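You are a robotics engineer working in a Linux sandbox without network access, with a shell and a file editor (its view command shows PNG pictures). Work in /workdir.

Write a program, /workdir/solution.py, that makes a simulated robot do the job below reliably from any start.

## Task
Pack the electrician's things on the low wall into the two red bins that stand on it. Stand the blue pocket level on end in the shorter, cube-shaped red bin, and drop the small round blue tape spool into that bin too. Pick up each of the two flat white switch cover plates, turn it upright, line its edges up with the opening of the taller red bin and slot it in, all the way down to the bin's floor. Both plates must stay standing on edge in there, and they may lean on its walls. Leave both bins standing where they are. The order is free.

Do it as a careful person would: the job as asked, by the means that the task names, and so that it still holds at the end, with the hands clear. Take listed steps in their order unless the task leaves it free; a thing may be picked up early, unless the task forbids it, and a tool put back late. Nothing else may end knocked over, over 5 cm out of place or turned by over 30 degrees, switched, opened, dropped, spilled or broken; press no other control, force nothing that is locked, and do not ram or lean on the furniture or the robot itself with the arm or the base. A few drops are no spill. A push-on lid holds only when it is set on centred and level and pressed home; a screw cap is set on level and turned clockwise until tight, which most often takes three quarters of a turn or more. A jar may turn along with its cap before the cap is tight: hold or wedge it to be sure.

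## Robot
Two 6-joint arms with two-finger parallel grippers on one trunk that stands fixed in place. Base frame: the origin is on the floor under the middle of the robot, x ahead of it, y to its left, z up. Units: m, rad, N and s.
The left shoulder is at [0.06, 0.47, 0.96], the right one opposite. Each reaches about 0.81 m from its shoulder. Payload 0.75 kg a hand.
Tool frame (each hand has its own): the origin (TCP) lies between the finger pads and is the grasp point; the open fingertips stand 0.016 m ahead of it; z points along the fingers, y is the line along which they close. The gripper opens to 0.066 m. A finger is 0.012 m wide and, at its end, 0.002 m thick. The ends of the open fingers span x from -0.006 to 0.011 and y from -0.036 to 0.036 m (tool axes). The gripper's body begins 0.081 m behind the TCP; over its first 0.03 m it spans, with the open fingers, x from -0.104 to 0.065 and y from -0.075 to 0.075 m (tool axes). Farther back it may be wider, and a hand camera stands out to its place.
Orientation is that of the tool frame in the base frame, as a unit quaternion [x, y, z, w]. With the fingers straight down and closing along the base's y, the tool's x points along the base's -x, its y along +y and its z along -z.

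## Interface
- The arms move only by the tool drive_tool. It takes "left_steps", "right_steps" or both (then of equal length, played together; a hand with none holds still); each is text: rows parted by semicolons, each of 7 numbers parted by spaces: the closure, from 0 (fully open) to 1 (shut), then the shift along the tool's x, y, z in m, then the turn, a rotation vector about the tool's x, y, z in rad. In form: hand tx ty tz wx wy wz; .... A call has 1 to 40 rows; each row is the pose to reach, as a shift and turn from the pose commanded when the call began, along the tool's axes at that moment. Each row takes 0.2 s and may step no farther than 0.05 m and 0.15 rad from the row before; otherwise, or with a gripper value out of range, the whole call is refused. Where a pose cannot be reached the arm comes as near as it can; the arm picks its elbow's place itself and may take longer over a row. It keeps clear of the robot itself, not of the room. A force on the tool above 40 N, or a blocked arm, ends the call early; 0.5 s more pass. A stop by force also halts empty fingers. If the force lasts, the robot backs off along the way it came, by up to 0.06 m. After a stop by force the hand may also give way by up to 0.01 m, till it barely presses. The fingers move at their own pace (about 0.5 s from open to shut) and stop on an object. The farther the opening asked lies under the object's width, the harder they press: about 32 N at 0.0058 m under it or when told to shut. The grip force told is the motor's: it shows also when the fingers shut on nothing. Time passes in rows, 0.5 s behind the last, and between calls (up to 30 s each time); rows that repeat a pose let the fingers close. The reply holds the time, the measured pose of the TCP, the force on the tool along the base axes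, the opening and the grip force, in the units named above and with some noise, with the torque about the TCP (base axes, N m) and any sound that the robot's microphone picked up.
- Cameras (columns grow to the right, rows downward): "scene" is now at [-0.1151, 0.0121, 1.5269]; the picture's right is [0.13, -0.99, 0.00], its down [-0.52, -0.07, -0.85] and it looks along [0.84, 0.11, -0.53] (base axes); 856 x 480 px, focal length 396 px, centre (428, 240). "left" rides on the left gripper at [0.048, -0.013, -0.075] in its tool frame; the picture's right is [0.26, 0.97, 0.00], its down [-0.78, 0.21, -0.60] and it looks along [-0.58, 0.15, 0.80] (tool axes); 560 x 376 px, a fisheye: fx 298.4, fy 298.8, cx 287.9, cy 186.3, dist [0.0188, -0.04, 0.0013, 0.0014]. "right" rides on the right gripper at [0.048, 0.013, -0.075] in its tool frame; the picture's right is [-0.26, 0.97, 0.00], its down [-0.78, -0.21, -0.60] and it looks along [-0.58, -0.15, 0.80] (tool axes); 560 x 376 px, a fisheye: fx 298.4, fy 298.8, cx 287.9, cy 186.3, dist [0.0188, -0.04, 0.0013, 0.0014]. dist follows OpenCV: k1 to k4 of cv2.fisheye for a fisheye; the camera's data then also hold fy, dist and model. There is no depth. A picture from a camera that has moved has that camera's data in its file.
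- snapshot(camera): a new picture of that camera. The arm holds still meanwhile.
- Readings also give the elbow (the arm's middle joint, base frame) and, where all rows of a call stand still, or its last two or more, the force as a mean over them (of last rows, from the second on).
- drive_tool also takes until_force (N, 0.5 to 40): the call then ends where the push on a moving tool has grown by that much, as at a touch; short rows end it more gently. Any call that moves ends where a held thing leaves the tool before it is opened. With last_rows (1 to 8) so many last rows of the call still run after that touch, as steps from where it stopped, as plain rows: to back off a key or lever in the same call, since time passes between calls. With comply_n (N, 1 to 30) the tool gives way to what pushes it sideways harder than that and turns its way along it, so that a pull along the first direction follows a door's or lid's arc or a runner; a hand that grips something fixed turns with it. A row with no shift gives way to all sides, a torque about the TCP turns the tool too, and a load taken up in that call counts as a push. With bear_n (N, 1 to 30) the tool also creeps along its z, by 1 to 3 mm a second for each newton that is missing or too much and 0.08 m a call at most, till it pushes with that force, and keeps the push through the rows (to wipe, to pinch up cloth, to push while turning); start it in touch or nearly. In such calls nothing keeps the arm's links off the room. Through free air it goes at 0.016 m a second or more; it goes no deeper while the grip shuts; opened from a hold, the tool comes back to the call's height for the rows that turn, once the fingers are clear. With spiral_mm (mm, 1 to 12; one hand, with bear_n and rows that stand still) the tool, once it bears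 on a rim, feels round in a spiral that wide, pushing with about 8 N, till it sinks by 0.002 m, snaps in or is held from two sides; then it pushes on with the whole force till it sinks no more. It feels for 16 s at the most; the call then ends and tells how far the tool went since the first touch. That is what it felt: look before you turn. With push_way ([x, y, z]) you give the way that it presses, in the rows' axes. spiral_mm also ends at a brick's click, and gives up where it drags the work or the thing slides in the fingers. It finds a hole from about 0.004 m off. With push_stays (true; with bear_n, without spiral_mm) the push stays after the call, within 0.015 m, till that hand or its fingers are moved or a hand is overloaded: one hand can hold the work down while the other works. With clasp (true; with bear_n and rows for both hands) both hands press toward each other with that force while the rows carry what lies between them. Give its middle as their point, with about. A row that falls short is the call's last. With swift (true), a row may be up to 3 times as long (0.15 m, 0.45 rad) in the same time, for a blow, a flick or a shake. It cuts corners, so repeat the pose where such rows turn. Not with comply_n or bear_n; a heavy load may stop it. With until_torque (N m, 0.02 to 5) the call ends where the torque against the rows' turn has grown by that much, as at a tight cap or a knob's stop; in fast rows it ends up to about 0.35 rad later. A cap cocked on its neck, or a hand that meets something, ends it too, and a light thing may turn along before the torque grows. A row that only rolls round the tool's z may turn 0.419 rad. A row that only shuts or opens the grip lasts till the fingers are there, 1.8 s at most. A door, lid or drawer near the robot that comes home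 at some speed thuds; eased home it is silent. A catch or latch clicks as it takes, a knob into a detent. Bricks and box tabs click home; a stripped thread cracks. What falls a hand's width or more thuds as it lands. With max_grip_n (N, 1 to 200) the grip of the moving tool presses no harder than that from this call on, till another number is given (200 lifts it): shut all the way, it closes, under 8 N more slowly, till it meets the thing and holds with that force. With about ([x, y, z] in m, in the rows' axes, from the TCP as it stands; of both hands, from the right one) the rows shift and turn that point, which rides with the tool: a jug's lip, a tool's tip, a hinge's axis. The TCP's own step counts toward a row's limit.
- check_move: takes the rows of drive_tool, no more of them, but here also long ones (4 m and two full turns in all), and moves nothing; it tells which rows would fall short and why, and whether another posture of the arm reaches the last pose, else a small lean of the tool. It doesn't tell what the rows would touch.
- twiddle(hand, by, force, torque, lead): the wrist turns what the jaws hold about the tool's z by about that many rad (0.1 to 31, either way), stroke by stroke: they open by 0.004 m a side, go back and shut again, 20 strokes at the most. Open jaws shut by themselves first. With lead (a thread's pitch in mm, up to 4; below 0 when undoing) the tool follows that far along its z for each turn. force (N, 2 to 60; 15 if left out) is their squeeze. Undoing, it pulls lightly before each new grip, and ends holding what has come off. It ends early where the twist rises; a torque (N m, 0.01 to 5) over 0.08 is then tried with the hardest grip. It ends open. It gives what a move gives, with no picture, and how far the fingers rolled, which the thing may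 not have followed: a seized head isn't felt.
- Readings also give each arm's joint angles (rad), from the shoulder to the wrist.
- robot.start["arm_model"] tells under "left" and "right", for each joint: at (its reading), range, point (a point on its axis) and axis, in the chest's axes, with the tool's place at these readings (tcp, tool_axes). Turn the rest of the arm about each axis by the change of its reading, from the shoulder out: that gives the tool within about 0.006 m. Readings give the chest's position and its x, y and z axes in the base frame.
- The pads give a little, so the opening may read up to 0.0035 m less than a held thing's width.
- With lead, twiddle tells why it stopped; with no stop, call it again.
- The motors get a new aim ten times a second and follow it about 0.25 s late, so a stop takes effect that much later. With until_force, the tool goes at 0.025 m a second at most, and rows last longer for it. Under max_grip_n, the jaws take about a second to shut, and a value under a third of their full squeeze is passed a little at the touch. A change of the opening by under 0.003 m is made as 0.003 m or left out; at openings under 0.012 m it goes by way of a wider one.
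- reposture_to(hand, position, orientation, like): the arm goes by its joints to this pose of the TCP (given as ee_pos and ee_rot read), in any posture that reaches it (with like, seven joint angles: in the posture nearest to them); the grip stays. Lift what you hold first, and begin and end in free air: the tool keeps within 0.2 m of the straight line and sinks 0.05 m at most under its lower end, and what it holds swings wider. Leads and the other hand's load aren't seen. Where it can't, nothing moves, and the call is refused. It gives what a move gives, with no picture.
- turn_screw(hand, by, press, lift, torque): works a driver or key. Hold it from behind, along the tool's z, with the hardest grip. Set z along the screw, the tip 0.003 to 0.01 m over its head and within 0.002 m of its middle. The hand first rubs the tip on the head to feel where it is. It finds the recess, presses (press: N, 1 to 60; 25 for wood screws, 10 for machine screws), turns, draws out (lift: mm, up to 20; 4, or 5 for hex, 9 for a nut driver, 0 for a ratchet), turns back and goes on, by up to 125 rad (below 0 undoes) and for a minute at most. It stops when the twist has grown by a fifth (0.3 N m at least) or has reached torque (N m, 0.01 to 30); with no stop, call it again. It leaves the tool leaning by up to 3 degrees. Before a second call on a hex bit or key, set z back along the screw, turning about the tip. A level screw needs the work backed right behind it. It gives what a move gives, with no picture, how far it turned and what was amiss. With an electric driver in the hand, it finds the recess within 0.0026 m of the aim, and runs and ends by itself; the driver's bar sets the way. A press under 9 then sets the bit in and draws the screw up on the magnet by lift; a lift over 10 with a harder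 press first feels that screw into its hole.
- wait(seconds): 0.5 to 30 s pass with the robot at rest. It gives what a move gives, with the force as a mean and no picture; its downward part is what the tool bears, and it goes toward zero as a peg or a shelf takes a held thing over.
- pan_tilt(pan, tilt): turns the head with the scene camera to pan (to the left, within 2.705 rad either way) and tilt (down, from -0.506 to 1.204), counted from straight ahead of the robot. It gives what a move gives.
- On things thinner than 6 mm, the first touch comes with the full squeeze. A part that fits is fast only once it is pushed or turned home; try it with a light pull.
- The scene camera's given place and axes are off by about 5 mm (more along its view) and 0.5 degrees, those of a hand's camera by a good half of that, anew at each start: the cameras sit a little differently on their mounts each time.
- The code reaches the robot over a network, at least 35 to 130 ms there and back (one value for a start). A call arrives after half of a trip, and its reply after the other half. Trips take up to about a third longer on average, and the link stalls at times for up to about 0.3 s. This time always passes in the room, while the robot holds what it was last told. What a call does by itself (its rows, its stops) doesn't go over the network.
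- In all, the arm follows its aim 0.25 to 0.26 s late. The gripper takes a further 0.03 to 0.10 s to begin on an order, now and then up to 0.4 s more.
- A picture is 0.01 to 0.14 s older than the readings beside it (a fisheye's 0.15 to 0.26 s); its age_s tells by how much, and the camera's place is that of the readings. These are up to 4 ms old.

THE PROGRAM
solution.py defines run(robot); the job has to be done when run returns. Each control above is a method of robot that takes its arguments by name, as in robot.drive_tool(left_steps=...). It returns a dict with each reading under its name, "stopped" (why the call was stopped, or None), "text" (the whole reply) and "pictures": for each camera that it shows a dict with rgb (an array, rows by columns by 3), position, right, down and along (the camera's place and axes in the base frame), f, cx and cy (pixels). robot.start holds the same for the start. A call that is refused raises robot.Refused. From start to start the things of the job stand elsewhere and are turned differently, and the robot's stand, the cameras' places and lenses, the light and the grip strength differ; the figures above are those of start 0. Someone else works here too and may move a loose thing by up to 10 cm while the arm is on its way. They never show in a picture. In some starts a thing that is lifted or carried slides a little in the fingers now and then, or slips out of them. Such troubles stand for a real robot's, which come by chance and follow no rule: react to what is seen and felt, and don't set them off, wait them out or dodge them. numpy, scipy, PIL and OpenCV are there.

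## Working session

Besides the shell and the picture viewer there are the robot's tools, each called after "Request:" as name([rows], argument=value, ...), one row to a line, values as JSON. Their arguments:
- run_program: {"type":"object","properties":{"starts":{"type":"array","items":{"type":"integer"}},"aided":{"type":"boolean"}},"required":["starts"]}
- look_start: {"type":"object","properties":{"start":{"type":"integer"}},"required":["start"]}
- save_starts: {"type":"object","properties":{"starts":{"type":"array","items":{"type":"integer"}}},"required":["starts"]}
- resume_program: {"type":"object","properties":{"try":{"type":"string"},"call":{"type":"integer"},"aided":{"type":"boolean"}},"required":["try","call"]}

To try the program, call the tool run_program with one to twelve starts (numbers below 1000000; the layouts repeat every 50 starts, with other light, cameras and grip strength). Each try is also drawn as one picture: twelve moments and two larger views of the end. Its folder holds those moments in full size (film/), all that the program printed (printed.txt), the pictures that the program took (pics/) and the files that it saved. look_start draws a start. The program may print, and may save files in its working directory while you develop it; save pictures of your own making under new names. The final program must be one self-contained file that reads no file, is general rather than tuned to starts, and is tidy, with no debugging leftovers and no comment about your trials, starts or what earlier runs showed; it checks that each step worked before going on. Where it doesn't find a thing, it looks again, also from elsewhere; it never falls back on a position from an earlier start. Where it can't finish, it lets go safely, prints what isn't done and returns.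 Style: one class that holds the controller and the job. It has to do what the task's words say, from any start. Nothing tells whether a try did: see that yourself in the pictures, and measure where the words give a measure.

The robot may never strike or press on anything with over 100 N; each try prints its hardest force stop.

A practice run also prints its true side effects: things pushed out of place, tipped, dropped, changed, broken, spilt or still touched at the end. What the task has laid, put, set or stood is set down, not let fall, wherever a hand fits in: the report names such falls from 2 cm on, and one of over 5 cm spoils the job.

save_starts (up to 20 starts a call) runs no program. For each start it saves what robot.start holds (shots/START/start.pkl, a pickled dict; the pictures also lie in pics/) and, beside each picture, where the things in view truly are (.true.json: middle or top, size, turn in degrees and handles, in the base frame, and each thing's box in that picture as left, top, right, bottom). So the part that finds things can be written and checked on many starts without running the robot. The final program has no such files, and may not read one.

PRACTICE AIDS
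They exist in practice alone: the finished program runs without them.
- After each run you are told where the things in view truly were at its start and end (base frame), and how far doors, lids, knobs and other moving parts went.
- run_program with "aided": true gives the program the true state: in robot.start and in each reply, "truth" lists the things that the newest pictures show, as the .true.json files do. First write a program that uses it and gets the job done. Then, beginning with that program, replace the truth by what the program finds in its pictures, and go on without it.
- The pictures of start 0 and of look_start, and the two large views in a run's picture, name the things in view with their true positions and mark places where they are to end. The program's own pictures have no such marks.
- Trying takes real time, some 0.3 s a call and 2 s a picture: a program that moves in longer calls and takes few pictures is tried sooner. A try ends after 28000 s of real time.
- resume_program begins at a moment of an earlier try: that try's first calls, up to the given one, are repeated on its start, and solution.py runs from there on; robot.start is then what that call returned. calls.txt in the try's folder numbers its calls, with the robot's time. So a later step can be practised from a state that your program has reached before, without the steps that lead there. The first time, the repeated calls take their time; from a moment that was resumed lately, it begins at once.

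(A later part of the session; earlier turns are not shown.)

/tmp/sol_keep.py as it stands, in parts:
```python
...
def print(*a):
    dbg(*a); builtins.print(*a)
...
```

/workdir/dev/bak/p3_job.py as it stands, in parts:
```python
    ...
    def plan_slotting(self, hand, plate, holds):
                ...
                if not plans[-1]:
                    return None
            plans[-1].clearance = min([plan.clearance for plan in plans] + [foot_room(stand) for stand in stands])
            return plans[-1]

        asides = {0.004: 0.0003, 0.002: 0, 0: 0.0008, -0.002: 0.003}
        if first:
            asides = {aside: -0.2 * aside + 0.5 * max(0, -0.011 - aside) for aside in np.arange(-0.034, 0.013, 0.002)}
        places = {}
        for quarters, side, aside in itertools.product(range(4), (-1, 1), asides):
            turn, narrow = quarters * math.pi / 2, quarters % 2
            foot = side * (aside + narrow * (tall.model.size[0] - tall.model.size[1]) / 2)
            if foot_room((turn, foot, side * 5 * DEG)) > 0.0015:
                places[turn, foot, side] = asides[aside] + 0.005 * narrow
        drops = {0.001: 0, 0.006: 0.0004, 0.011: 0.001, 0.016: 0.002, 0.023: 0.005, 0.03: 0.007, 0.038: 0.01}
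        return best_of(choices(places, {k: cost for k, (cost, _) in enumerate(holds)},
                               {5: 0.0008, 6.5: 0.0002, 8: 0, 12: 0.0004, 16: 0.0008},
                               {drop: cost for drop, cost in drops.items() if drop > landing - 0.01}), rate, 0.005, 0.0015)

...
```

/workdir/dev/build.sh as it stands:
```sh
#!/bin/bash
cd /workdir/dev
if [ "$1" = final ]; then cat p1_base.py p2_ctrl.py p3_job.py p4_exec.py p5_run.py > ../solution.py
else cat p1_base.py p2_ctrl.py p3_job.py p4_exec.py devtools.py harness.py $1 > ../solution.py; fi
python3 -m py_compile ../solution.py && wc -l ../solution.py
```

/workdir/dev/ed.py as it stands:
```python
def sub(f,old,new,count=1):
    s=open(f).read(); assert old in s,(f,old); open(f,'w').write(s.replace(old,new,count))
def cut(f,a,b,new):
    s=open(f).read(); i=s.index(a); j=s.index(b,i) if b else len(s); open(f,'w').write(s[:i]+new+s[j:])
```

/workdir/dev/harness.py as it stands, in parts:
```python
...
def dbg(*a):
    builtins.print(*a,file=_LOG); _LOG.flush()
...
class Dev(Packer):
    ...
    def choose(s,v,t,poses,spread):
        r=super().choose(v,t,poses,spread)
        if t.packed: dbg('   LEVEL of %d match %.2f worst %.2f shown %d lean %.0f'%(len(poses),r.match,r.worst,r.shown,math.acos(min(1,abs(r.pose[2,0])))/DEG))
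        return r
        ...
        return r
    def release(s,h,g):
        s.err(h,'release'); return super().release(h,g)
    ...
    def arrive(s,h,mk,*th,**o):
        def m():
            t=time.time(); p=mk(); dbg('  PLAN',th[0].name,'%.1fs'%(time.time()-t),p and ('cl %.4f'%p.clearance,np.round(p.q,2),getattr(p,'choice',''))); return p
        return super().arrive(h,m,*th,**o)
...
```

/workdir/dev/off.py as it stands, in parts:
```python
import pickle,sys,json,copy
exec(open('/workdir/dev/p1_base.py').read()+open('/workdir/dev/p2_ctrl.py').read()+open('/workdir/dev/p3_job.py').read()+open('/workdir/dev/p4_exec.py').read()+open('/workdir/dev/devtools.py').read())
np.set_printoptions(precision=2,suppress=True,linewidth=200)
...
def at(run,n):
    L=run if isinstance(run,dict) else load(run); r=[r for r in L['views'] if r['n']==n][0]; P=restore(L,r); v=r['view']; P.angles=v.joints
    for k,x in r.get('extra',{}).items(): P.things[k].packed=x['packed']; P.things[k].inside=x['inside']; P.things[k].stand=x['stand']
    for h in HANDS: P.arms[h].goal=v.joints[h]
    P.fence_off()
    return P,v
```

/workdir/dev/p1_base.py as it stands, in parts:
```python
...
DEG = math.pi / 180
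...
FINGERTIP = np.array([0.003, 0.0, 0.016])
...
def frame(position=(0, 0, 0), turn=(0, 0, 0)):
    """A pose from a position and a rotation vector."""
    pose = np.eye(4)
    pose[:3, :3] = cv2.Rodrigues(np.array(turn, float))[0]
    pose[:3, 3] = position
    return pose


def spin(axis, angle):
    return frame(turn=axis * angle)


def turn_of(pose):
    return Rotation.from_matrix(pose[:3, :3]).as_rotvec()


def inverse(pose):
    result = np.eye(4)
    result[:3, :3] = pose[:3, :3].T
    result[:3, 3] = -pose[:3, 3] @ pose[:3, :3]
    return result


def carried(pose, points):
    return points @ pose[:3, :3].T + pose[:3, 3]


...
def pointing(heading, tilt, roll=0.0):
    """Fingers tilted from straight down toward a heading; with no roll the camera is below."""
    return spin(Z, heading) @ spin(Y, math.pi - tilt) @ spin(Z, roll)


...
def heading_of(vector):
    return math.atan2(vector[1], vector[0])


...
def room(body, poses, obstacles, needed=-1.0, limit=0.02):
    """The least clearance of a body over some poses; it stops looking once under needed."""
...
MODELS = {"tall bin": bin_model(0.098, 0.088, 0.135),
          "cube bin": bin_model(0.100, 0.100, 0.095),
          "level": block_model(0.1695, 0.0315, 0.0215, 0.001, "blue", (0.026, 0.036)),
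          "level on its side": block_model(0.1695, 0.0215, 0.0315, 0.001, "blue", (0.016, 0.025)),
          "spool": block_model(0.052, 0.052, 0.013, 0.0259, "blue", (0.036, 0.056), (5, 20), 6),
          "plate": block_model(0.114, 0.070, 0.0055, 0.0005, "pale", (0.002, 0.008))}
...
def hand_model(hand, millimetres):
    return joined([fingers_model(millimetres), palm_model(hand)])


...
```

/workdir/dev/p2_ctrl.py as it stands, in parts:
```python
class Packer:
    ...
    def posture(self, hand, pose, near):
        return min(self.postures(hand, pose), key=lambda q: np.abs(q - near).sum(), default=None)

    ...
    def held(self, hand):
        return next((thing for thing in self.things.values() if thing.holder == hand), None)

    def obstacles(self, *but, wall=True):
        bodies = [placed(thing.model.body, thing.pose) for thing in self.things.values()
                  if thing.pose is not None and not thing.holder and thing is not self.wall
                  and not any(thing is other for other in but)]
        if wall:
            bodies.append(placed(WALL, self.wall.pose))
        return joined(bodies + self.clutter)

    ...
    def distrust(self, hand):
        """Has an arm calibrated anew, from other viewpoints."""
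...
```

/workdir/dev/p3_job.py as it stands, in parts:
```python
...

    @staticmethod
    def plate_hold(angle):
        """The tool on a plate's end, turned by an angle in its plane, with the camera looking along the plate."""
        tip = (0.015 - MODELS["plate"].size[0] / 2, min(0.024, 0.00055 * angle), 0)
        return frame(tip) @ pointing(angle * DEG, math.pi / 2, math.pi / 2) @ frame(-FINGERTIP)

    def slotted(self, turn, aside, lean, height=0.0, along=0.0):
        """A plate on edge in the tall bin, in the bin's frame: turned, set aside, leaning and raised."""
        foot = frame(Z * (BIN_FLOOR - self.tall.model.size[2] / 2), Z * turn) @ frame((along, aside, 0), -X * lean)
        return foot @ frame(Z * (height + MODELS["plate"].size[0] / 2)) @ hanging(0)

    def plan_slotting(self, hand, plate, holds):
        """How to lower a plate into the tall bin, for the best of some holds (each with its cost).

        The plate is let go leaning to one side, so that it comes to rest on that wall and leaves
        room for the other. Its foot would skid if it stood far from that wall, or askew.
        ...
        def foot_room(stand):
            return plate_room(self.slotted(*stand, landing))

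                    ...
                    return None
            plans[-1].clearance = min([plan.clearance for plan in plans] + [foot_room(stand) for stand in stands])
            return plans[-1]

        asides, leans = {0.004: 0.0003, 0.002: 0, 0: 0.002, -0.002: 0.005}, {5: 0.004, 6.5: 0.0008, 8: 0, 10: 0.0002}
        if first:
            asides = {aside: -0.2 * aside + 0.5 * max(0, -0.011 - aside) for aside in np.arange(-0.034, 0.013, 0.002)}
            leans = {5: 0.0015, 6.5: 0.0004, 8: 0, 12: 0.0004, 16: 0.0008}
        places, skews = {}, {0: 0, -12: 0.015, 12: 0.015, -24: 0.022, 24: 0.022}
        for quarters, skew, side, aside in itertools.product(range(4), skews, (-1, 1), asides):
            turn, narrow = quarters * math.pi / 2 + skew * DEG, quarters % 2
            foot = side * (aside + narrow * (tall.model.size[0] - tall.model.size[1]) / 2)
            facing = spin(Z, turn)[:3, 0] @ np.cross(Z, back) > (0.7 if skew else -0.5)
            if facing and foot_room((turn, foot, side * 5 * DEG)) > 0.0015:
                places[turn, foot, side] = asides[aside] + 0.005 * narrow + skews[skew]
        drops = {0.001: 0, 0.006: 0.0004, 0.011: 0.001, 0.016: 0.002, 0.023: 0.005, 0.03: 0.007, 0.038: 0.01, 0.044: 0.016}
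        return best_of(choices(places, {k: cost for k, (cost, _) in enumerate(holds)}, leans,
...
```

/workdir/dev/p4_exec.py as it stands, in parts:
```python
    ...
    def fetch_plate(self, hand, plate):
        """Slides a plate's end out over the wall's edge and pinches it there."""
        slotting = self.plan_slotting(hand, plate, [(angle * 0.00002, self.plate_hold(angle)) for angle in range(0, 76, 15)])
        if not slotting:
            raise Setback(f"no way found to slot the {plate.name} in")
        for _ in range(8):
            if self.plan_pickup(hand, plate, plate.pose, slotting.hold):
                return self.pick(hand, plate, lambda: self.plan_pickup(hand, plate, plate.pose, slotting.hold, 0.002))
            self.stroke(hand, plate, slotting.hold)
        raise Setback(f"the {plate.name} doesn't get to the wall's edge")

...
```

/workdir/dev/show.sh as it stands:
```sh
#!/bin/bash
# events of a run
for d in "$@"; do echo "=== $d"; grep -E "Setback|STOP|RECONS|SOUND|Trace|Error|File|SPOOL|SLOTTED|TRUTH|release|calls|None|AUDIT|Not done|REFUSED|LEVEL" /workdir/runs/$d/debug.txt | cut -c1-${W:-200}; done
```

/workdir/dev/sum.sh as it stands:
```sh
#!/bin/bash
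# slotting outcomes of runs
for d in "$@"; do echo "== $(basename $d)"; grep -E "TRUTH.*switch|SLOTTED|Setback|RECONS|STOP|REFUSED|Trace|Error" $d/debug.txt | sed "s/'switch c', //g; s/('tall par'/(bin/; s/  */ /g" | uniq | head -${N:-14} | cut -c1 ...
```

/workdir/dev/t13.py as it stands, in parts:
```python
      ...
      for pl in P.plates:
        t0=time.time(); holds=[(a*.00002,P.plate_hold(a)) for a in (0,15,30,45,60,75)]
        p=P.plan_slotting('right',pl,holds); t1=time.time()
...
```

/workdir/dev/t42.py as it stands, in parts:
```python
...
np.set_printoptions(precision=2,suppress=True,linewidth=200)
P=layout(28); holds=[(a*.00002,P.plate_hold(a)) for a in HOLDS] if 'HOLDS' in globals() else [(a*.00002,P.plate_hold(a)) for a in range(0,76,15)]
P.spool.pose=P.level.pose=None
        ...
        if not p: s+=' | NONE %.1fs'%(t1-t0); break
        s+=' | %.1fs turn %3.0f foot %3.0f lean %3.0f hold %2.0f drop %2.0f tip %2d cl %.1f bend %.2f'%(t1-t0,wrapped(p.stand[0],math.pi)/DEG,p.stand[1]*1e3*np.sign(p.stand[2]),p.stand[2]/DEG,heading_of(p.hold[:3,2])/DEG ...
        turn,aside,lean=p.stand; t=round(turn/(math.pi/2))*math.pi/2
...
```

```bash
cd /workdir/dev; python3 - <<'E'
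from ed import *
cut('p3_job.py','''    @staticmethod
    def plate_hold''','    def slotted(','''    @staticmethod
    def plate_holds():
        """The tool on a plate's end, turned in its plane and with the camera looking along it; each with a cost.

        A grip beyond the middle lets the fingers deeper into the bin, one before it lengthens the reach.
        """
        holds = []
        for angle, beyond, depth, cost in ((0, 0, 0.015, 0), (15, 0.008, 0.015, 0.0003), (30, 0.016, 0.015, 0.0006),
                                           (45, 0.024, 0.015, 0.0009), (60, 0.024, 0.015, 0.0012), (55, 0, 0.013, 0.002),
                                           (55, -0.018, 0.012, 0.003), (70, -0.018, 0.012, 0.004)):
            tip = frame((depth - MODELS["plate"].size[0] / 2, beyond, 0))
            holds.append((cost, tip @ pointing(angle * DEG, math.pi / 2, math.pi / 2) @ frame(-FINGERTIP)))
        return holds

''')
sub('p4_exec.py','[(angle * 0.00002, self.plate_hold(angle)) for angle in range(0, 76, 15)]','self.plate_holds()')
sub('t42.py',"holds=[(a*.00002,P.plate_hold(a)) for a in HOLDS] if 'HOLDS' in globals() else [(a*.00002,P.plate_hold(a)) for a in range(0,76,15)]","holds=P.plate_holds()")
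sub('t42.py',"hold %2.0f drop","hold %2.0f/%3.0f drop"); sub('t42.py',"heading_of(p.hold[:3,2])/DEG,","heading_of(p.hold[:3,2])/DEG,carried(p.hold,FINGERTIP)[1]*1e3,")
sub('t13.py',"holds=[(a*.00002,P.plate_hold(a)) for a in (0,15,30,45,60,75)]","holds=P.plate_holds()")
E
(OMP_NUM_THREADS=1 python3 t42.py "[(.59,.03),(.58,-.01),(.57,-.06)]" "range(0,91,15)" > /tmp/o1 & OMP_NUM_THREADS=1 python3 t42.py "[(.59,.05),(.59,.07)]" "range(0,91,15)" >/tmp/o2; wait); cat /tmp/o1 /tmp/o2 | sed 's/ turn//g; s/ foot//g; s/ lean//g; s/ hold//g'
```

```text
D 0.729 rel   0 | 2.4s   0   2  -8 55/-18 drop 38 tip  8 cl 5.1 bend 0.71 | 3.8s   0   6   6 55/  0 drop 38 tip  8 cl 4.9 bend 0.54
D 0.729 rel  15 | 1.1s   0   2   6 55/  0 drop 38 tip  8 cl 6.1 bend 0.59 | 2.2s   0  10  -6 55/-18 drop 38 tip 16 cl 4.4 bend 0.51
D 0.729 rel  30 | 0.7s   0   2   8 55/-18 drop 38 tip  8 cl 5.1 bend 0.66 | 1.7s   0  -2   6 55/  0 drop 30 tip  8 cl 2.1 bend 0.42
D 0.729 rel  45 | 0.5s   0   4  10 55/-18 drop 38 tip  8 cl 1.9 bend 0.43 | 1.2s   0  -4  12 55/-18 drop 38 tip  8 cl 2.0 bend 0.46
D 0.729 rel  60 | 1.0s -90   7  -8 55/  0 drop 38 tip  8 cl 3.4 bend 0.54 | 2.6s -90   1  -8 55/  0 drop 38 tip  8 cl 3.4 bend 0.50
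D 0.729 rel  75 | 1.4s -90   7  -8 55/  0 drop 38 tip  8 cl 3.3 bend 0.63 | 4.1s -90   3  -5 55/  0 drop 30 tip  8 cl 2.1 bend 0.58
D 0.729 rel  90 | 2.8s -90   7  -8 55/  0 drop 38 tip  8 cl 3.3 bend 0.53 | 5.4s -90  13   8 55/  0 drop 38 tip  8 cl 3.0 bend 0.52
D 0.694 rel   0 | 2.8s   0   2  -8 55/-18 drop 38 tip  8 cl 5.1 bend 0.96 | 4.8s   0 -12  -8 45/ 24 drop 16 tip 16 cl 2.4 bend 0.37
D 0.694 rel  15 | 1.2s   0   2   6 45/ 24 drop 30 tip 16 cl 3.2 bend 0.39 | 1.5s   0  -8   5 45/ 24 drop 16 tip 24 cl 5.5 bend 0.41
D 0.694 rel  30 | 1.6s   0   2   8 55/-18 drop 38 tip  0 cl 5.1 bend 0.65 | 2.0s   0 -12   8 45/ 24 drop 16 tip 24 cl 2.4 bend 0.33
D 0.694 rel  45 | 0.9s   0   2   6 55/  0 drop 38 tip  8 cl 6.1 bend 0.53 | 1.3s   0  -2   6 55/  0 drop 30 tip  8 cl 2.1 bend 0.50
D 0.694 rel  60 | 1.4s -90   7  -8 55/  0 drop 38 tip  0 cl 3.9 bend 0.54 | 2.3s -90  -3  -6 45/ 24 drop 16 tip 16 cl 1.9 bend 0.31
D 0.694 rel  75 | 1.8s -90   7  -8 55/  0 drop 38 tip  0 cl 3.9 bend 0.60 | 2.4s -90  -3  -6 45/ 24 drop 16 tip 16 cl 1.7 bend 0.43
D 0.694 rel  90 | 3.6s -90   7  -8 55/  0 drop 38 tip  8 cl 3.3 bend 0.83 | 7.7s -90  -7  -8 45/ 24 drop 16 tip 16 cl 1.7 bend 0.37
D 0.654 rel   0 | 3.0s   0   2  -6 45/ 24 drop 30 tip  8 cl 3.2 bend 0.66 | 3.6s   0 -12  -6 45/ 24 drop 16 tip  8 cl 4.9 bend 0.67
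D 0.654 rel  15 | 1.5s   0   2   6 30/ 16 drop 23 tip 24 cl 4.1 bend 0.34 | 2.4s   0  -8   5 45/ 24 drop 16 tip  8 cl 5.5 bend 0.70
D 0.654 rel  30 | 1.2s   0   2   6 45/ 24 drop 30 tip  8 cl 3.2 bend 0.72 | 1.9s   0 -10   6 30/ 16 drop  6 tip 24 cl 4.8 bend 0.31
D 0.654 rel  45 | 0.8s   0   2   6 45/ 24 drop 30 tip  8 cl 3.2 bend 0.58 | 1.1s   0  -8   5 45/ 24 drop 16 tip 16 cl 5.5 bend 0.49
D 0.654 rel  60 | 1.3s   0   2   6 55/  0 drop 38 tip  8 cl 6.1 bend 0.53 | 1.7s   0  -4   8 45/ 24 drop 30 tip 24 cl 4.2 bend 0.30
D 0.654 rel  75 | 1.8s -90   7  -6 45/ 24 drop 30 tip  8 cl 3.1 bend 0.75 | 3.2s -90  -3   6 45/ 24 drop 16 tip  8 cl 2.5 bend 0.47
D 0.654 rel  90 | 2.7s -90   7   6 45/ 24 drop 30 tip  8 cl 3.0 bend 0.66 | 5.7s -90  -3  -6 45/ 24 drop 16 tip  8 cl 2.5 bend 0.67
D 0.742 rel   0 | 2.2s   0   2  -8 55/-18 drop 38 tip  8 cl 5.1 bend 0.58 | 3.8s   0  10   6 55/-18 drop 38 tip  8 cl 4.4 bend 0.58
D 0.742 rel  15 | 0.9s   0   2   8 55/-18 drop 38 tip  8 cl 5.1 bend 0.65 | 2.0s   0  -2   6 55/  0 drop 30 tip 16 cl 2.1 bend 0.47
D 0.742 rel  30 | 0.6s   0   2   8 55/-18 drop 38 tip  8 cl 5.1 bend 0.51 | 1.4s   0  -6   8 55/-18 drop 38 tip  8 cl 6.1 bend 0.45
D 0.742 rel  45 | 0.6s   0   2  10 70/-18 drop 44 tip  8 cl 3.3 bend 0.50 | 1.2s   0  -4  16 55/-18 drop 44 tip  8 cl 2.3 bend 0.49
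D 0.742 rel  60 | 1.0s -90   7  -8 55/-18 drop 38 tip  8 cl 3.4 bend 0.55 | 2.0s -90   1  -8 55/-18 drop 38 tip  8 cl 3.4 bend 0.50
D 0.742 rel  75 | 1.1s -90   7  -8 55/  0 drop 38 tip  8 cl 3.3 bend 0.47 | 3.5s -90   3  -5 55/  0 drop 30 tip 16 cl 2.1 bend 0.46
D 0.742 rel  90 | 2.9s -90   7   8 55/-18 drop 38 tip  8 cl 3.3 bend 0.58 | 5.2s -90  17  -6 55/-18 drop 38 tip  8 cl 3.3 bend 0.57
D 0.757 rel   0 | 1.3s   0   2   8 55/-18 drop 38 tip 16 cl 5.1 bend 0.46 | 2.4s   0  10  -6 55/-18 drop 38 tip 16 cl 4.4 bend 0.45
D 0.757 rel  15 | 0.6s   0   2   8 55/-18 drop 38 tip  8 cl 5.1 bend 0.49 | 1.5s   0  -6   8 55/-18 drop 38 tip  8 cl 6.1 bend 0.46
D 0.757 rel  30 | 0.6s   0   2  10 55/-18 drop 38 tip  8 cl 2.7 bend 0.40 | 1.2s   0  -4  12 55/-18 drop 38 tip  8 cl 2.0 bend 0.44
D 0.757 rel  45 | 1.6s -12   2   8 70/-18 drop 44 tip  8 cl 4.2 bend 0.62 | 1.0s   0  -2  12 70/-18 drop 44 tip  8 cl 1.7 bend 0.34
D 0.757 rel  60 | 0.7s -90   7 -10 55/-18 drop 38 tip  8 cl 2.7 bend 0.44 | 1.7s -90  -1 -12 55/-18 drop 38 tip  8 cl 2.3 bend 0.47
D 0.757 rel  75 | 1.0s -90   7  -8 55/-18 drop 38 tip  8 cl 3.3 bend 0.51 | 2.1s -90   1  -8 55/-18 drop 38 tip  8 cl 3.3 bend 0.49
D 0.757 rel  90 | 1.7s -90   7  -8 55/-18 drop 38 tip  8 cl 3.3 bend 0.40 | 3.2s -90  17   6 55/-18 drop 38 tip  8 cl 3.3 bend 0.39
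```

```bash
cd /workdir/dev; python3 - <<'E'
from ed import *
cut('p3_job.py','        places, skews =','        drops =','''        places = {}
        for quarters, side, aside in itertools.product(range(4), (-1, 1), asides):
            turn, narrow = quarters * math.pi / 2, quarters % 2
            foot = side * (aside + narrow * (tall.model.size[0] - tall.model.size[1]) / 2)
            forward = spin(Z, turn)[:3, 0] @ np.cross(Z, back) > -0.5
            if forward and foot_room((turn, foot, side * 5 * DEG)) > 0.0015:
                places[turn, foot, side] = asides[aside] + 0.005 * narrow
''')
sub('harness.py',"getattr(p,'choice',''))","getattr(p,'choice',''),'hold %.0f'%(heading_of(p.hold[:3,2])/DEG) if hasattr(p,'stand') else '')")
sub('harness.py',"        if t.packed: dbg(","        if t.holder and len(poses)>20: dbg('   SHOWN v%d %.2f/%.2f/%d'%(v.n,r.match,r.worst,r.shown))\n        if t.packed: dbg(")
sub('harness.py',"    def release(s","    def distrust(s,h):\n        dbg('   DISTRUST',h); super().distrust(h)\n    def release(s")
sub('sum.sh','Setback|','Setback|SHOWN|DISTRUST|')
sub('show.sh','Setback|','Setback|SHOWN|DISTRUST|')
E
./build.sh x4.py
```

```text
2031 ../solution.py
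```

Request:
run_program(starts=[17,18,20,22,25,28,29,78], aided=true)

```text
start 17: the program ran to its end; ended at 406 s after 324 calls; force stops 0; side effects: none; picture: runs/025_start17/film.png
truly, at the start (base frame, m): pocket level middle [0.576, 0.192, 0.883], turned -130.0 degrees; thread tape spool middle [0.546, -0.07, 0.878], turned -155.0 degrees; switch cover plate middle [0.557, -0.31, 0.875], turned 179.0 degrees; switch cover plate middle [0.56, -0.447, 0.875], turned -90.0 degrees; tall parts bin middle [0.586, -0.189, 0.939], turned 179.0 degrees
truly, at the end (base frame, m): pocket level middle [0.598, 0.321, 0.961], turned -33.0 degrees; parts bin top [0.57, 0.344, 0.876], turned 4.0 degrees; thread tape spool middle [0.554, 0.355, 0.882], turned -107.0 degrees; switch cover plate middle [0.58, -0.208, 0.931], turned -91.0 degrees; tall parts bin top [0.586, -0.19, 0.876], turned 179.0 degrees; switch cover plate middle [0.584, -0.202, 0.931], turned 89.0 degrees; bottle cap middle [0.575, -0.691, 1.162], turned -90.0 degrees; steel water bottle middle [0.575, -0.691, 0.997], turned -90.0 degrees; sealed wire nut pack middle [0.564, -0.576, 0.906], turned -100.0 degrees; shed door key middle [0.531, 0.619, 0.873], turned to -0.0 degrees (shut -22.0, open 22.0); key bunch middle [0.57, 0.557, 0.879], turned -90.0 degrees; side door key middle [0.57, 0.639, 0.873], turned to 0.0 degrees (shut -22.0, open 22.0)
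truly, parts that move: front door key turns from -22 (shut) to 22 (open) degrees: 0 at the start, 0 to 0 on the way, 0 at the end; shed door key turns from -22 (shut) to 22 (open) degrees: -0 at the start, -0 to -0 on the way, -0 at the end; side door key turns from -22 (shut) to 22 (open) degrees: 0 at the start, 0 to 0 on the way, 0 at the end
calls 324 pictures 71 real 444 s sim 406.4

start 18: the program ran to its end; ended at 336 s after 284 calls; force stops 0; side effects: none; picture: runs/025_start18/film.png
truly, at the start (base frame, m): pocket level middle [0.545, 0.228, 0.883], turned -75.0 degrees; thread tape spool middle [0.54, 0.078, 0.878], turned -79.0 degrees; switch cover plate middle [0.569, -0.315, 0.875], turned -172.0 degrees; switch cover plate middle [0.56, -0.447, 0.875], turned -90.0 degrees; tall parts bin middle [0.559, -0.105, 0.939], turned 168.0 degrees
truly, at the end (base frame, m): pocket level middle [0.581, 0.383, 0.961], turned -48.0 degrees; parts bin top [0.554, 0.403, 0.876], turned 99.0 degrees; thread tape spool middle [0.542, 0.414, 0.882], turned -77.0 degrees; tall parts bin top [0.561, -0.106, 0.876], turned 169.0 degrees; switch cover plate middle [0.562, -0.12, 0.931], turned -101.0 degrees; bottle cap middle [0.575, -0.69, 1.162], turned -90.0 degrees; steel water bottle middle [0.575, -0.69, 0.997], turned -90.0 degrees; sealed wire nut pack middle [0.564, -0.576, 0.906], turned -100.0 degrees; shed door key middle [0.531, 0.619, 0.873], turned to -0.0 degrees (shut -22.0, open 22.0); parts bin middle [0.554, 0.403, 0.919], turned 99.0 degrees; key bunch middle [0.57, 0.557, 0.879], turned -90.0 degrees; side door key middle [0.57, 0.639, 0.873], turned to 0.0 degrees (shut -22.0, open 22.0)
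truly, parts that move: shed door key turns from -22 (shut) to 22 (open) degrees: -0 at the start, -0 to -0 on the way, -0 at the end; side door key turns from -22 (shut) to 22 (open) degrees: 0 at the start, 0 to 0 on the way, 0 at the end; front door key turns from -22 (shut) to 22 (open) degrees: 0 at the start, 0 to 0 on the way, 0 at the end
calls 284 pictures 65 real 373 s sim 335.8

start 20: the program ran to its end; ended at 431 s after 374 calls; force stops 0; side effects: none; picture: runs/025_start20/film.png
truly, at the start (base frame, m): pocket level middle [0.556, 0.284, 0.883], turned -93.0 degrees; thread tape spool middle [0.567, 0.056, 0.878], turned -144.0 degrees; switch cover plate middle [0.545, -0.298, 0.875], turned 90.0 degrees; tall parts bin top [0.563, -0.102, 0.876], turned -78.0 degrees; switch cover plate middle [0.56, -0.447, 0.875], turned -90.0 degrees; tall parts bin middle [0.563, -0.102, 0.939], turned -78.0 degrees; shed door key middle [0.531, 0.619, 0.873], turned to -0.0 degrees (shut -22.0, open 22.0); side door key middle [0.57, 0.639, 0.873], turned to 0.0 degrees (shut -22.0, open 22.0); key bunch middle [0.57, 0.557, 0.879], turned -90.0 degrees
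truly, at the end (base frame, m): pocket level middle [0.605, 0.417, 0.961], turned -40.0 degrees; parts bin top [0.584, 0.44, 0.876], turned -179.0 degrees; thread tape spool middle [0.569, 0.455, 0.882], turned -154.0 degrees; tall parts bin top [0.562, -0.101, 0.876], turned -78.0 degrees; bottle cap middle [0.575, -0.69, 1.162], turned -90.0 degrees; steel water bottle middle [0.575, -0.69, 0.997], turned -90.0 degrees; sealed wire nut pack middle [0.564, -0.576, 0.906], turned -100.0 degrees; shed door key middle [0.531, 0.619, 0.873], turned to -0.0 degrees (shut -22.0, open 22.0); key bunch middle [0.57, 0.557, 0.879], turned -90.0 degrees; parts bin middle [0.584, 0.44, 0.919], turned -179.0 degrees; side door key middle [0.57, 0.639, 0.873], turned to 0.0 degrees (shut -22.0, open 22.0)
truly, parts that move: shed door key turns from -22 (shut) to 22 (open) degrees: -0 at the start, -0 to -0 on the way, -0 at the end; side door key turns from -22 (shut) to 22 (open) degrees: 0 at the start, 0 to 0 on the way, 0 at the end; front door key turns from -22 (shut) to 22 (open) degrees: 0 at the start, 0 to 0 on the way, 0 at the end
calls 374 pictures 94 real 505 s sim 430.8

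start 22: the program ran to its end; ended at 430 s after 353 calls; force stops 0; side effects: none; picture: runs/025_start22/film.png
truly, at the start (base frame, m): pocket level middle [0.555, 0.202, 0.883], turned 58.0 degrees; thread tape spool middle [0.574, 0.037, 0.878], turned -86.0 degrees; switch cover plate middle [0.555, -0.291, 0.875], turned -100.0 degrees; switch cover plate middle [0.56, -0.447, 0.875], turned -90.0 degrees; tall parts bin middle [0.566, -0.138, 0.939], turned 109.0 degrees
truly, at the end (base frame, m): pocket level middle [0.609, 0.364, 0.961], turned -146.0 degrees; parts bin top [0.573, 0.366, 0.876], turned 40.0 degrees; thread tape spool middle [0.558, 0.37, 0.882], turned -56.0 degrees; tall parts bin top [0.566, -0.142, 0.876], turned 110.0 degrees; bottle cap middle [0.575, -0.691, 1.162], turned -90.0 degrees; steel water bottle middle [0.575, -0.691, 0.997], turned -90.0 degrees; sealed wire nut pack middle [0.564, -0.576, 0.906], turned -100.0 degrees; shed door key middle [0.531, 0.619, 0.873], turned to -0.0 degrees (shut -22.0, open 22.0); key bunch middle [0.57, 0.557, 0.879], turned -90.0 degrees; side door key middle [0.57, 0.639, 0.873], turned to 0.0 degrees (shut -22.0, open 22.0); parts bin middle [0.573, 0.366, 0.919], turned 40.0 degrees
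truly, parts that move: shed door key turns from -22 (shut) to 22 (open) degrees: -0 at the start, -0 to -0 on the way, -0 at the end; side door key turns from -22 (shut) to 22 (open) degrees: 0 at the start, 0 to 0 on the way, 0 at the end; front door key turns from -22 (shut) to 22 (open) degrees: 0 at the start, 0 to 0 on the way, 0 at the end
Setback: the left arm was stopped: stopped in row 6 (left hand): the held thing left the tool; the commanded pose is now the measured one
Setback: the left arm was stopped: stopped (left hand): the held thing left the tool; the commanded pose is now the measured one
calls 353 pictures 80 real 458 s sim 430.0

start 25: the program ran to its end; ended at 435 s after 352 calls; force stops 0; side effects: none; picture: runs/025_start25/film.png
truly, at the start (base frame, m): pocket level middle [0.56, 0.247, 0.883], turned -82.0 degrees; thread tape spool middle [0.539, 0.116, 0.878], turned -95.0 degrees; switch cover plate middle [0.55, -0.33, 0.875], turned -90.0 degrees; switch cover plate middle [0.56, -0.447, 0.875], turned -90.0 degrees; tall parts bin middle [0.573, -0.192, 0.939], turned -145.0 degrees
truly, at the end (base frame, m): pocket level middle [0.594, 0.396, 0.961], turned -143.0 degrees; parts bin top [0.562, 0.411, 0.876], turned -72.0 degrees; thread tape spool middle [0.547, 0.415, 0.882], turned -81.0 degrees; switch cover plate middle [0.584, -0.209, 0.931], turned 125.0 degrees; tall parts bin top [0.572, -0.193, 0.876], turned -145.0 degrees; switch cover plate middle [0.583, -0.201, 0.93], turned -56.0 degrees; bottle cap middle [0.575, -0.691, 1.162], turned -90.0 degrees; steel water bottle middle [0.575, -0.691, 0.997], turned -90.0 degrees; sealed wire nut pack middle [0.564, -0.576, 0.906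], turned -100.0 degrees; shed door key middle [0.531, 0.619, 0.873], turned to -0.0 degrees (shut -22.0, open 22.0); parts bin middle [0.562, 0.411, 0.919], turned -72.0 degrees; key bunch middle [0.57, 0.557, 0.879], turned -90.0 degrees; side door key middle [0.57, 0.639, 0.873], turned to 0.0 degrees (shut -22.0, open 22.0)
truly, parts that move: shed door key turns from -22 (shut) to 22 (open) degrees: -0 at the start, -0 to -0 on the way, -0 at the end; side door key turns from -22 (shut) to 22 (open) degrees: 0 at the start, 0 to 0 on the way, 0 at the end; front door key turns from -22 (shut) to 22 (open) degrees: 0 at the start, 0 to 0 on the way, 0 at the end
Setback: the right hand finds no room beside the tall bin
calls 352 pictures 80 real 478 s sim 434.8

start 28: the program ran to its end; ended at 316 s after 269 calls; force stops 0; side effects: none; picture: runs/025_start28/film.png
truly, at the start (base frame, m): pocket level middle [0.568, 0.386, 0.883], turned -141.0 degrees; thread tape spool middle [0.583, 0.144, 0.878], turned 174.0 degrees; switch cover plate middle [0.578, -0.133, 0.875], turned -156.0 degrees; switch cover plate middle [0.571, -0.344, 0.875], turned 172.0 degrees; bottle cap middle [0.575, -0.59, 1.162], turned -90.0 degrees; steel water bottle middle [0.575, -0.59, 0.997], turned -90.0 degrees; sealed wire nut pack middle [0.564, -0.476, 0.906], turned -100.0 degrees; tall parts bin middle [0.586, 0.027, 0.939], turned -80.0 degrees
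truly, at the end (base frame, m): pocket level middle [0.616, 0.549, 0.961], turned 25.0 degrees; parts bin top [0.585, 0.53, 0.876], turned 177.0 degrees; thread tape spool middle [0.568, 0.517, 0.882], turned -107.0 degrees; switch cover plate middle [0.59, 0.009, 0.931], turned -80.0 degrees; bottle cap middle [0.575, -0.59, 1.162], turned -90.0 degrees; steel water bottle middle [0.575, -0.59, 0.997], turned -90.0 degrees; sealed wire nut pack middle [0.564, -0.476, 0.906], turned -100.0 degrees; parts bin middle [0.585, 0.53, 0.919], turned 177.0 degrees; shed door key middle [0.531, 0.719, 0.873], turned to -0.0 degrees (shut -22.0, open 22.0); key bunch middle [0.57, 0.657, 0.879], turned -90.0 degrees; brad box middle [0.575, -0.782, 0.939], turned -62.0 degrees; pin nail box middle [0.585, -0.7, 0.881], turned 10.0 degrees
truly, parts that move: shed door key turns from -22 (shut) to 22 (open) degrees: -0 at the start, -0 to -0 on the way, -0 at the end; front door key turns from -22 (shut) to 22 (open) degrees: 0 at the start, 0 to 0 on the way, 0 at the end; side door key turns from -22 (shut) to 22 (open) degrees: 0 at the start, 0 to 0 on the way, 0 at the end
calls 269 pictures 60 real 367 s sim 315.6

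start 29: the program ran to its end; ended at 464 s after 393 calls; force stops 0; side effects: none; picture: runs/025_start29/film.png
truly, at the start (base frame, m): pocket level middle [0.568, 0.273, 0.883], turned -133.0 degrees; thread tape spool middle [0.581, 0.12, 0.878], turned -47.0 degrees; switch cover plate middle [0.55, -0.28, 0.875], turned -90.0 degrees; switch cover plate middle [0.56, -0.397, 0.875], turned -90.0 degrees; tall parts bin middle [0.564, -0.014, 0.939], turned 134.0 degrees
truly, at the end (base frame, m): pocket level middle [0.592, 0.51, 0.961], turned 42.0 degrees; parts bin top [0.566, 0.487, 0.876], turned 84.0 degrees; thread tape spool middle [0.558, 0.478, 0.882], turned 59.0 degrees; switch cover plate middle [0.531, -0.248, 0.875], turned 166.0 degrees; tall parts bin top [0.563, -0.015, 0.876], turned 132.0 degrees; switch cover plate middle [0.58, -0.035, 0.931], turned 132.0 degrees; bottle cap middle [0.575, -0.64, 1.162], turned -90.0 degrees; steel water bottle middle [0.575, -0.64, 0.997], turned -90.0 degrees; parts bin middle [0.566, 0.487, 0.919], turned 84.0 degrees; sealed wire nut pack middle [0.564, -0.526, 0.906], turned -100.0 degrees; shed door key middle [0.531, 0.669, 0.873], turned to -0.0 degrees (shut -22.0, open 22.0); key bunch middle [0.57, 0.607, 0.879], turned -90.0 degrees; side door key middle [0.57, 0.689, 0.873], turned to 0.0 degrees (shut -22.0, open 22.0)
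truly, parts that move: shed door key turns from -22 (shut) to 22 (open) degrees: -0 at the start, -0 to -0 on the way, -0 at the end; side door key turns from -22 (shut) to 22 (open) degrees: 0 at the start, 0 to 0 on the way, 0 at the end; front door key turns from -22 (shut) to 22 (open) degrees: 0 at the start, 0 to 0 on the way, 0 at the end
Setback: the left arm was stopped: stopped (left hand): the held thing left the tool; the commanded pose is now the measured one
Setback: the spool has slipped out of the fingers
Setback: the right hand finds no room beside the tall bin
Setback: the right hand finds no room beside the tall bin
Setback: the right hand finds no room beside the tall bin
Setback: the right hand finds no room beside the tall bin
Setback: the right hand finds no room beside the tall bin
Setback: the right hand finds no room beside the tall bin
Setback: the right hand finds no room beside the tall bin
Setback: the right hand finds no room beside the tall bin
Setback: the right hand finds no room beside the tall bin
Setback: the right hand finds no room beside the tall bin
Not done: the second plate isn't packed.
calls 393 pictures 95 real 526 s sim 464.3

start 78: the program ran to its end; ended at 396 s after 349 calls; force stops 0; side effects: none; picture: runs/025_start78/film.png
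truly, at the start (base frame, m): pocket level middle [0.568, 0.386, 0.883], turned -141.0 degrees; thread tape spool middle [0.583, 0.144, 0.878], turned 174.0 degrees; switch cover plate middle [0.578, -0.133, 0.875], turned -156.0 degrees; switch cover plate middle [0.571, -0.344, 0.875], turned 172.0 degrees; bottle cap middle [0.575, -0.59, 1.162], turned -90.0 degrees; steel water bottle middle [0.575, -0.59, 0.997], turned -90.0 degrees; sealed wire nut pack middle [0.564, -0.476, 0.906], turned -100.0 degrees; tall parts bin middle [0.586, 0.027, 0.939], turned -80.0 degrees
truly, at the end (base frame, m): pocket level middle [0.615, 0.549, 0.961], turned 29.0 degrees; parts bin top [0.584, 0.529, 0.876], turned 177.0 degrees; thread tape spool middle [0.571, 0.524, 0.882], turned -118.0 degrees; switch cover plate middle [0.542, -0.126, 0.875], turned 169.0 degrees; tall parts bin top [0.587, 0.026, 0.876], turned -79.0 degrees; switch cover plate middle [0.592, -0.001, 0.932], turned -79.0 degrees; bottle cap middle [0.575, -0.59, 1.162], turned -90.0 degrees; steel water bottle middle [0.575, -0.59, 0.997], turned -90.0 degrees; sealed wire nut pack middle [0.564, -0.476, 0.906], turned -100.0 degrees; parts bin middle [0.584, 0.529, 0.919], turned 177.0 degrees; shed door key middle [0.531, 0.719, 0.873], turned to -0.0 degrees (shut -22.0, open 22.0); key bunch middle [0.57, 0.657, 0.879], turned -90.0 degrees; brad box middle [0.575, -0.782, 0.939], turned -62.0 degrees; pin nail box middle [0.585, -0.7, 0.881], turned 10.0 degrees
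truly, parts that move: shed door key turns from -22 (shut) to 22 (open) degrees: -0 at the start, -0 to -0 on the way, -0 at the end; front door key turns from -22 (shut) to 22 (open) degrees: 0 at the start, 0 to 0 on the way, 0 at the end; side door key turns from -22 (shut) to 22 (open) degrees: 0 at the start, 0 to 0 on the way, 0 at the end
Setback: the right hand finds no room beside the tall bin
Setback: the right hand finds no room beside the tall bin
Setback: the right hand finds no room beside the tall bin
Setback: the right hand finds no room beside the tall bin
Setback: the right hand finds no room beside the tall bin
Setback: the right hand finds no room beside the tall bin
Setback: the right hand finds no room beside the tall bin
Setback: the right hand finds no room beside the tall bin
Setback: the right hand finds no room beside the tall bin
Setback: the right hand finds no room beside the tall bin
Not done: the first plate isn't packed.
calls 349 pictures 81 real 480 s sim 395.5
```

```bash
cd /workdir/dev; ./sum.sh ../runs/025_start*; grep -B8 -m1 "no room" ../runs/025_start29/debug.txt | cut -c1-200
```

```text
== 025_start17
 RECONSIDER v43 tall bin 0.05/0.03/83 True moved 5 mm 0°
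 TRUTH v44 [((0.58, -0.206, 0.93), -91.0), (bin, (0.586, -0.189, 0.939), 179.0)]
 SLOTTED second plate planned [ 0. 2. -6.] est [ -1. -20. -9.] lean 18 true [ -6. -17. -9.]
 RECONSIDER v70 tall bin 0.08/0.03/85 True moved 4 mm 0°
 TRUTH v71 [((0.58, -0.208, 0.931), -91.0), ((0.584, -0.202, 0.931), 89.0), (bin, (0.586, -0.19, 0.939), 179.0)]
 SLOTTED first plate planned [ 0. 8. -8.] est [ -1. -12. -10.] lean 20 true [ -6. -18. -8.] [ -2. -12. -8.]
== 025_start18
 RECONSIDER v10 level 0.70/0.33/95 True moved 4 mm 2°
 TRUTH v38 [((0.556, -0.126, 0.931), -101.0), (bin, (0.561, -0.106, 0.939), 169.0)]
 SLOTTED second plate planned [180. -2. -6.] est [ 0. 20. -9.] lean 18 true [ 1. 21. -8.]
 RECONSIDER v39 first plate 0.51/0.05/91 True moved 4 mm 0°
 TRUTH v65 [((0.556, -0.126, 0.931), -101.0), ((0.562, -0.12, 0.931), -101.0), (bin, (0.561, -0.106, 0.939), 169.0)]
 SLOTTED first plate planned [180. 6. -5.] est [-1. 14. -9.] lean 18 true [ 1. 21. -8.] [-4. 14. -8.]
== 025_start20
 RECONSIDER v10 level 0.74/0.43/101 True moved 9 mm 1°
 RECONSIDER v59 tall bin 0.66/0.27/24 True moved 4 mm 0°
 TRUTH v60 [((0.535, -0.109, 0.933), 17.0), (bin, (0.563, -0.102, 0.939), -78.0)]
 SLOTTED second plate planned [0. 2. 8.] est [-1. 27. -7.] lean 10 true [-2. 29. -6.]
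 RECONSIDER v61 first plate 0.00/0.00/116 True moved 25 mm 1°
 RECONSIDER v83 first plate 0.50/0.41/16 True moved 6 mm 1°
 RECONSIDER v93 tall bin 0.70/0.26/39 True moved 4 mm 0°
 TRUTH v94 [((0.535, -0.108, 0.933), 12.0), ((0.551, -0.104, 0.93), -168.0), (bin, (0.562, -0.101, 0.939), -78.0)]
 SLOTTED first plate planned [ 0. -10. 6.] est [ 0. 12. -10.] lean 20 true [-2. 28. -6.] [-1. 11. -9.]
== 025_start22
 STOP 29 stopped in row 6 (left hand): the held thing left the tool; the commanded pose is now the measured one
Setback: the left arm was stopped: stopped in row 6 (left hand): the held thing left the tool; the commanded pose is now the measured one
 STOP 55 stopped (left hand): the held thing left the tool; the commanded pose is now the measured one
Setback: the left arm was stopped: stopped (left hand): the held thing left the tool; the commanded pose is now the measured one
 TRUTH v57 [((0.552, -0.152, 0.93), -160.0), (bin, (0.566, -0.141, 0.939), 110.0)]
 SLOTTED second plate planned [0. 2. 8.] est [-1. 20. -9.] lean 18 true [-6. 17. -9.]
 TRUTH v80 [((0.552, -0.152, 0.93), -160.0), ((0.56, -0.147, 0.929), -160.0), (bin, (0.566, -0.142, 0.939), 110.0)]
 SLOTTED first plate planned [ 0. -10. 12.] est [ -0. 8. -11.] lean 24 true [-5. 17. -9.] [ -3. 7. -10.]
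== 025_start25
 RECONSIDER v6 level 0.13/0.04/160 True moved 30 mm 1°
 TRUTH v51 [((0.583, -0.209, 0.931), 125.0), (bin, (0.572, -0.193, 0.939), -145.0)]
 SLOTTED second plate planned [ 0. -2. -6.] est [ 0. -21. -9.] lean 17 true [ -0. -19. -8.]
Setback: the right hand finds no room beside the tall bin
 TRUTH v80 [((0.584, -0.209, 0.931), 125.0), ((0.583, -0.201, 0.93), -56.0), (bin, (0.572, -0.193, 0.939), -145.0)]
 SLOTTED first plate planned [ 0. 10. -6.] est [ 1. -12. -10.] lean 20 true [ 1. -20. -8.] [ 5. -13. -9.]
== 025_start28
 RECONSIDER v6 level 0.78/0.15/132 True moved 13 mm 1°
 RECONSIDER v11 level 0.69/0.16/69 True moved 7 mm 4°
 RECONSIDER v22 cube bin 0.50/0.17/71 True moved 5 mm 1°
 TRUTH v45 [((0.592, 0.002, 0.931), -80.0), (bin, (0.587, 0.027, 0.939), -79.0)]
 SLOTTED first plate planned [270. -7. -8.] est [-25. 0. -9.] lean 18 true [-25. -0. -8.]
 TRUTH v60 [((0.592, 0.002, 0.931), -80.0), ((0.59, 0.009, 0.931), -80.0), (bin, (0.587, 0.026, 0.939), -80.0)]
 SLOTTED second plate planned [270. -3. -8.] est [-17. 0. -10.] lean 20 true [-25. -1. -8.] [-17. 0. -8.]
== 025_start29
 STOP 83 stopped (left hand): the held thing left the tool; the commanded pose is now the measured one
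Setback: the left arm was stopped: stopped (left hand): the held thing left the tool; the commanded pose is now the measured one
Setback: the spool has slipped out of the fingers
Setback: the right hand finds no room beside the tall bin
 RECONSIDER v83 tall bin 0.55/0.40/132 True moved 7 mm 1°
 TRUTH v83 [((0.58, -0.035, 0.931), 132.0), (bin, (0.563, -0.015, 0.939), 132.0)]
 SLOTTED first plate planned [270. -7. -8.] est [-26. 0. -9.] lean 17 true [-26. 1. -8.]
Setback: the right hand finds no room beside the tall bin
== 025_start78
 RECONSIDER v20 cube bin 0.54/0.29/58 True moved 4 mm 2°
Setback: the right hand finds no room beside the tall bin
 REFUSED 191 reposture_to it found no way there; nothing moved
 TRUTH v64 [((0.592, -0.001, 0.932), -79.0), (bin, (0.587, 0.026, 0.939), -79.0)]
 SLOTTED second plate planned [270. -7. -6.] est [-27. 0. -9.] lean 15 true [-27. -0. -7.]
Setback: the right hand finds no room beside the tall bin
 REFUSED 331 reposture_to it found no way there; nothing moved
  PLAN second plate 0.0s ('cl 0.0131', array([ 0.2 ,  0.46,  2.42, -0.5 , -1.33,  1.73]), '', '')
   c210 gap 0.036 -> 0.0360
 v51 c216 right sur 0 wall 0.64/15;
 v52 c218 scene sur 4 wall 0.98/30; tall 0.89/56 (-6,4,0,-0°); cube 0.95/39 (-7,5,1,0°); leve 0.74/24 (-6,6,-0,54°); firs 0.88/16 (-7,4,-0,-0°); seco 0.82/22 (-7,4,-0,0°);
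 v53 c221 scene sur 0 wall 0.98/31; tall 0.90/56 (-6,4,0,-0°); cube 0.93/39 (-7,5,1,0°); leve 0.84/23 (-5,6,-0,40°); firs 0.83/21 (-7,4,-0,-0°); seco 0.95/21 (-7,4,-0,0°);
 v54 c224 scene sur 0 wall 0.98/29; tall 0.89/56 (-6,4,0,-0°); cube 0.93/39 (-7,5,0,0°); leve 0.81/24 (-5,6,-0,37°); firs 0.91/21 (-7,4,-0,-0°); seco 0.94/16 (-7,4,-0,0°);
   c225 gap 0.000 -> 0.0043
 v55 c228 scene sur 1 wall 0.98/30; tall 0.91/56 (-6,4,0,-0°); cube 0.93/39 (-7,5,0,0°); leve 0.80/24 (-5,6,-0,42°); firs 0.87/11 (-7,4,-0,-0°); seco 0.97/19 (-8,5,1,-0°);
Setback: the right hand finds no room beside the tall bin
```

```bash
cd /workdir/dev; cat > t44.py <<'E'
exec(open('off.py').read())
P,v=at(sys.argv[1],int(sys.argv[2])); pl=P.held('right')
sl=P.plan_slotting('right',pl,[(0,inverse(pl.pose))]); start=sl.poses[0]; print(sl.q,start[:3,3],P.span)
for away in (.15,.21):
  for heading in range(-90,121,15):
    turn=(heading+90)*DEG-heading_of(start[:3,1]); pose=frame(start[:3,3]-Y*away,Z*turn)@frame(turn=turn_of(start))
    q=P.posture('right',pose,sl.q); print(away,heading,q,q is not None and room(hand_model('right',13),[pose],P.obstacles(),limit=.04))
E
python3 t44.py 025_start29 55
```

```text
[ 0.6   0.5   0.94 -2.77 -0.62 -0.21] [ 0.57 -0.05  1.14] (np.float64(-0.4502707641341986), np.float64(0.5501638597898567))
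0.15 -90 [ 0.15  0.72  0.55 -2.03 -1.56 -1.12] 0.04
0.15 -75 None False
0.15 -60 None False
0.15 -45 None False
0.15 -30 None False
0.15 -15 None False
0.15 0 None False
0.15 15 None False
0.15 30 None False
0.15 45 None False
0.15 60 None False
0.15 75 None False
0.15 90 None False
0.15 105 None False
0.15 120 None False
0.21 -90 [ 0.03  0.67  0.66 -2.01 -1.64 -1.22] 0.04
0.21 -75 None False
0.21 -60 None False
0.21 -45 None False
0.21 -30 None False
0.21 -15 None False
0.21 0 None False
0.21 15 None False
0.21 30 None False
0.21 45 None False
0.21 60 None False
0.21 75 None False
0.21 90 None False
0.21 105 None False
0.21 120 None False
```

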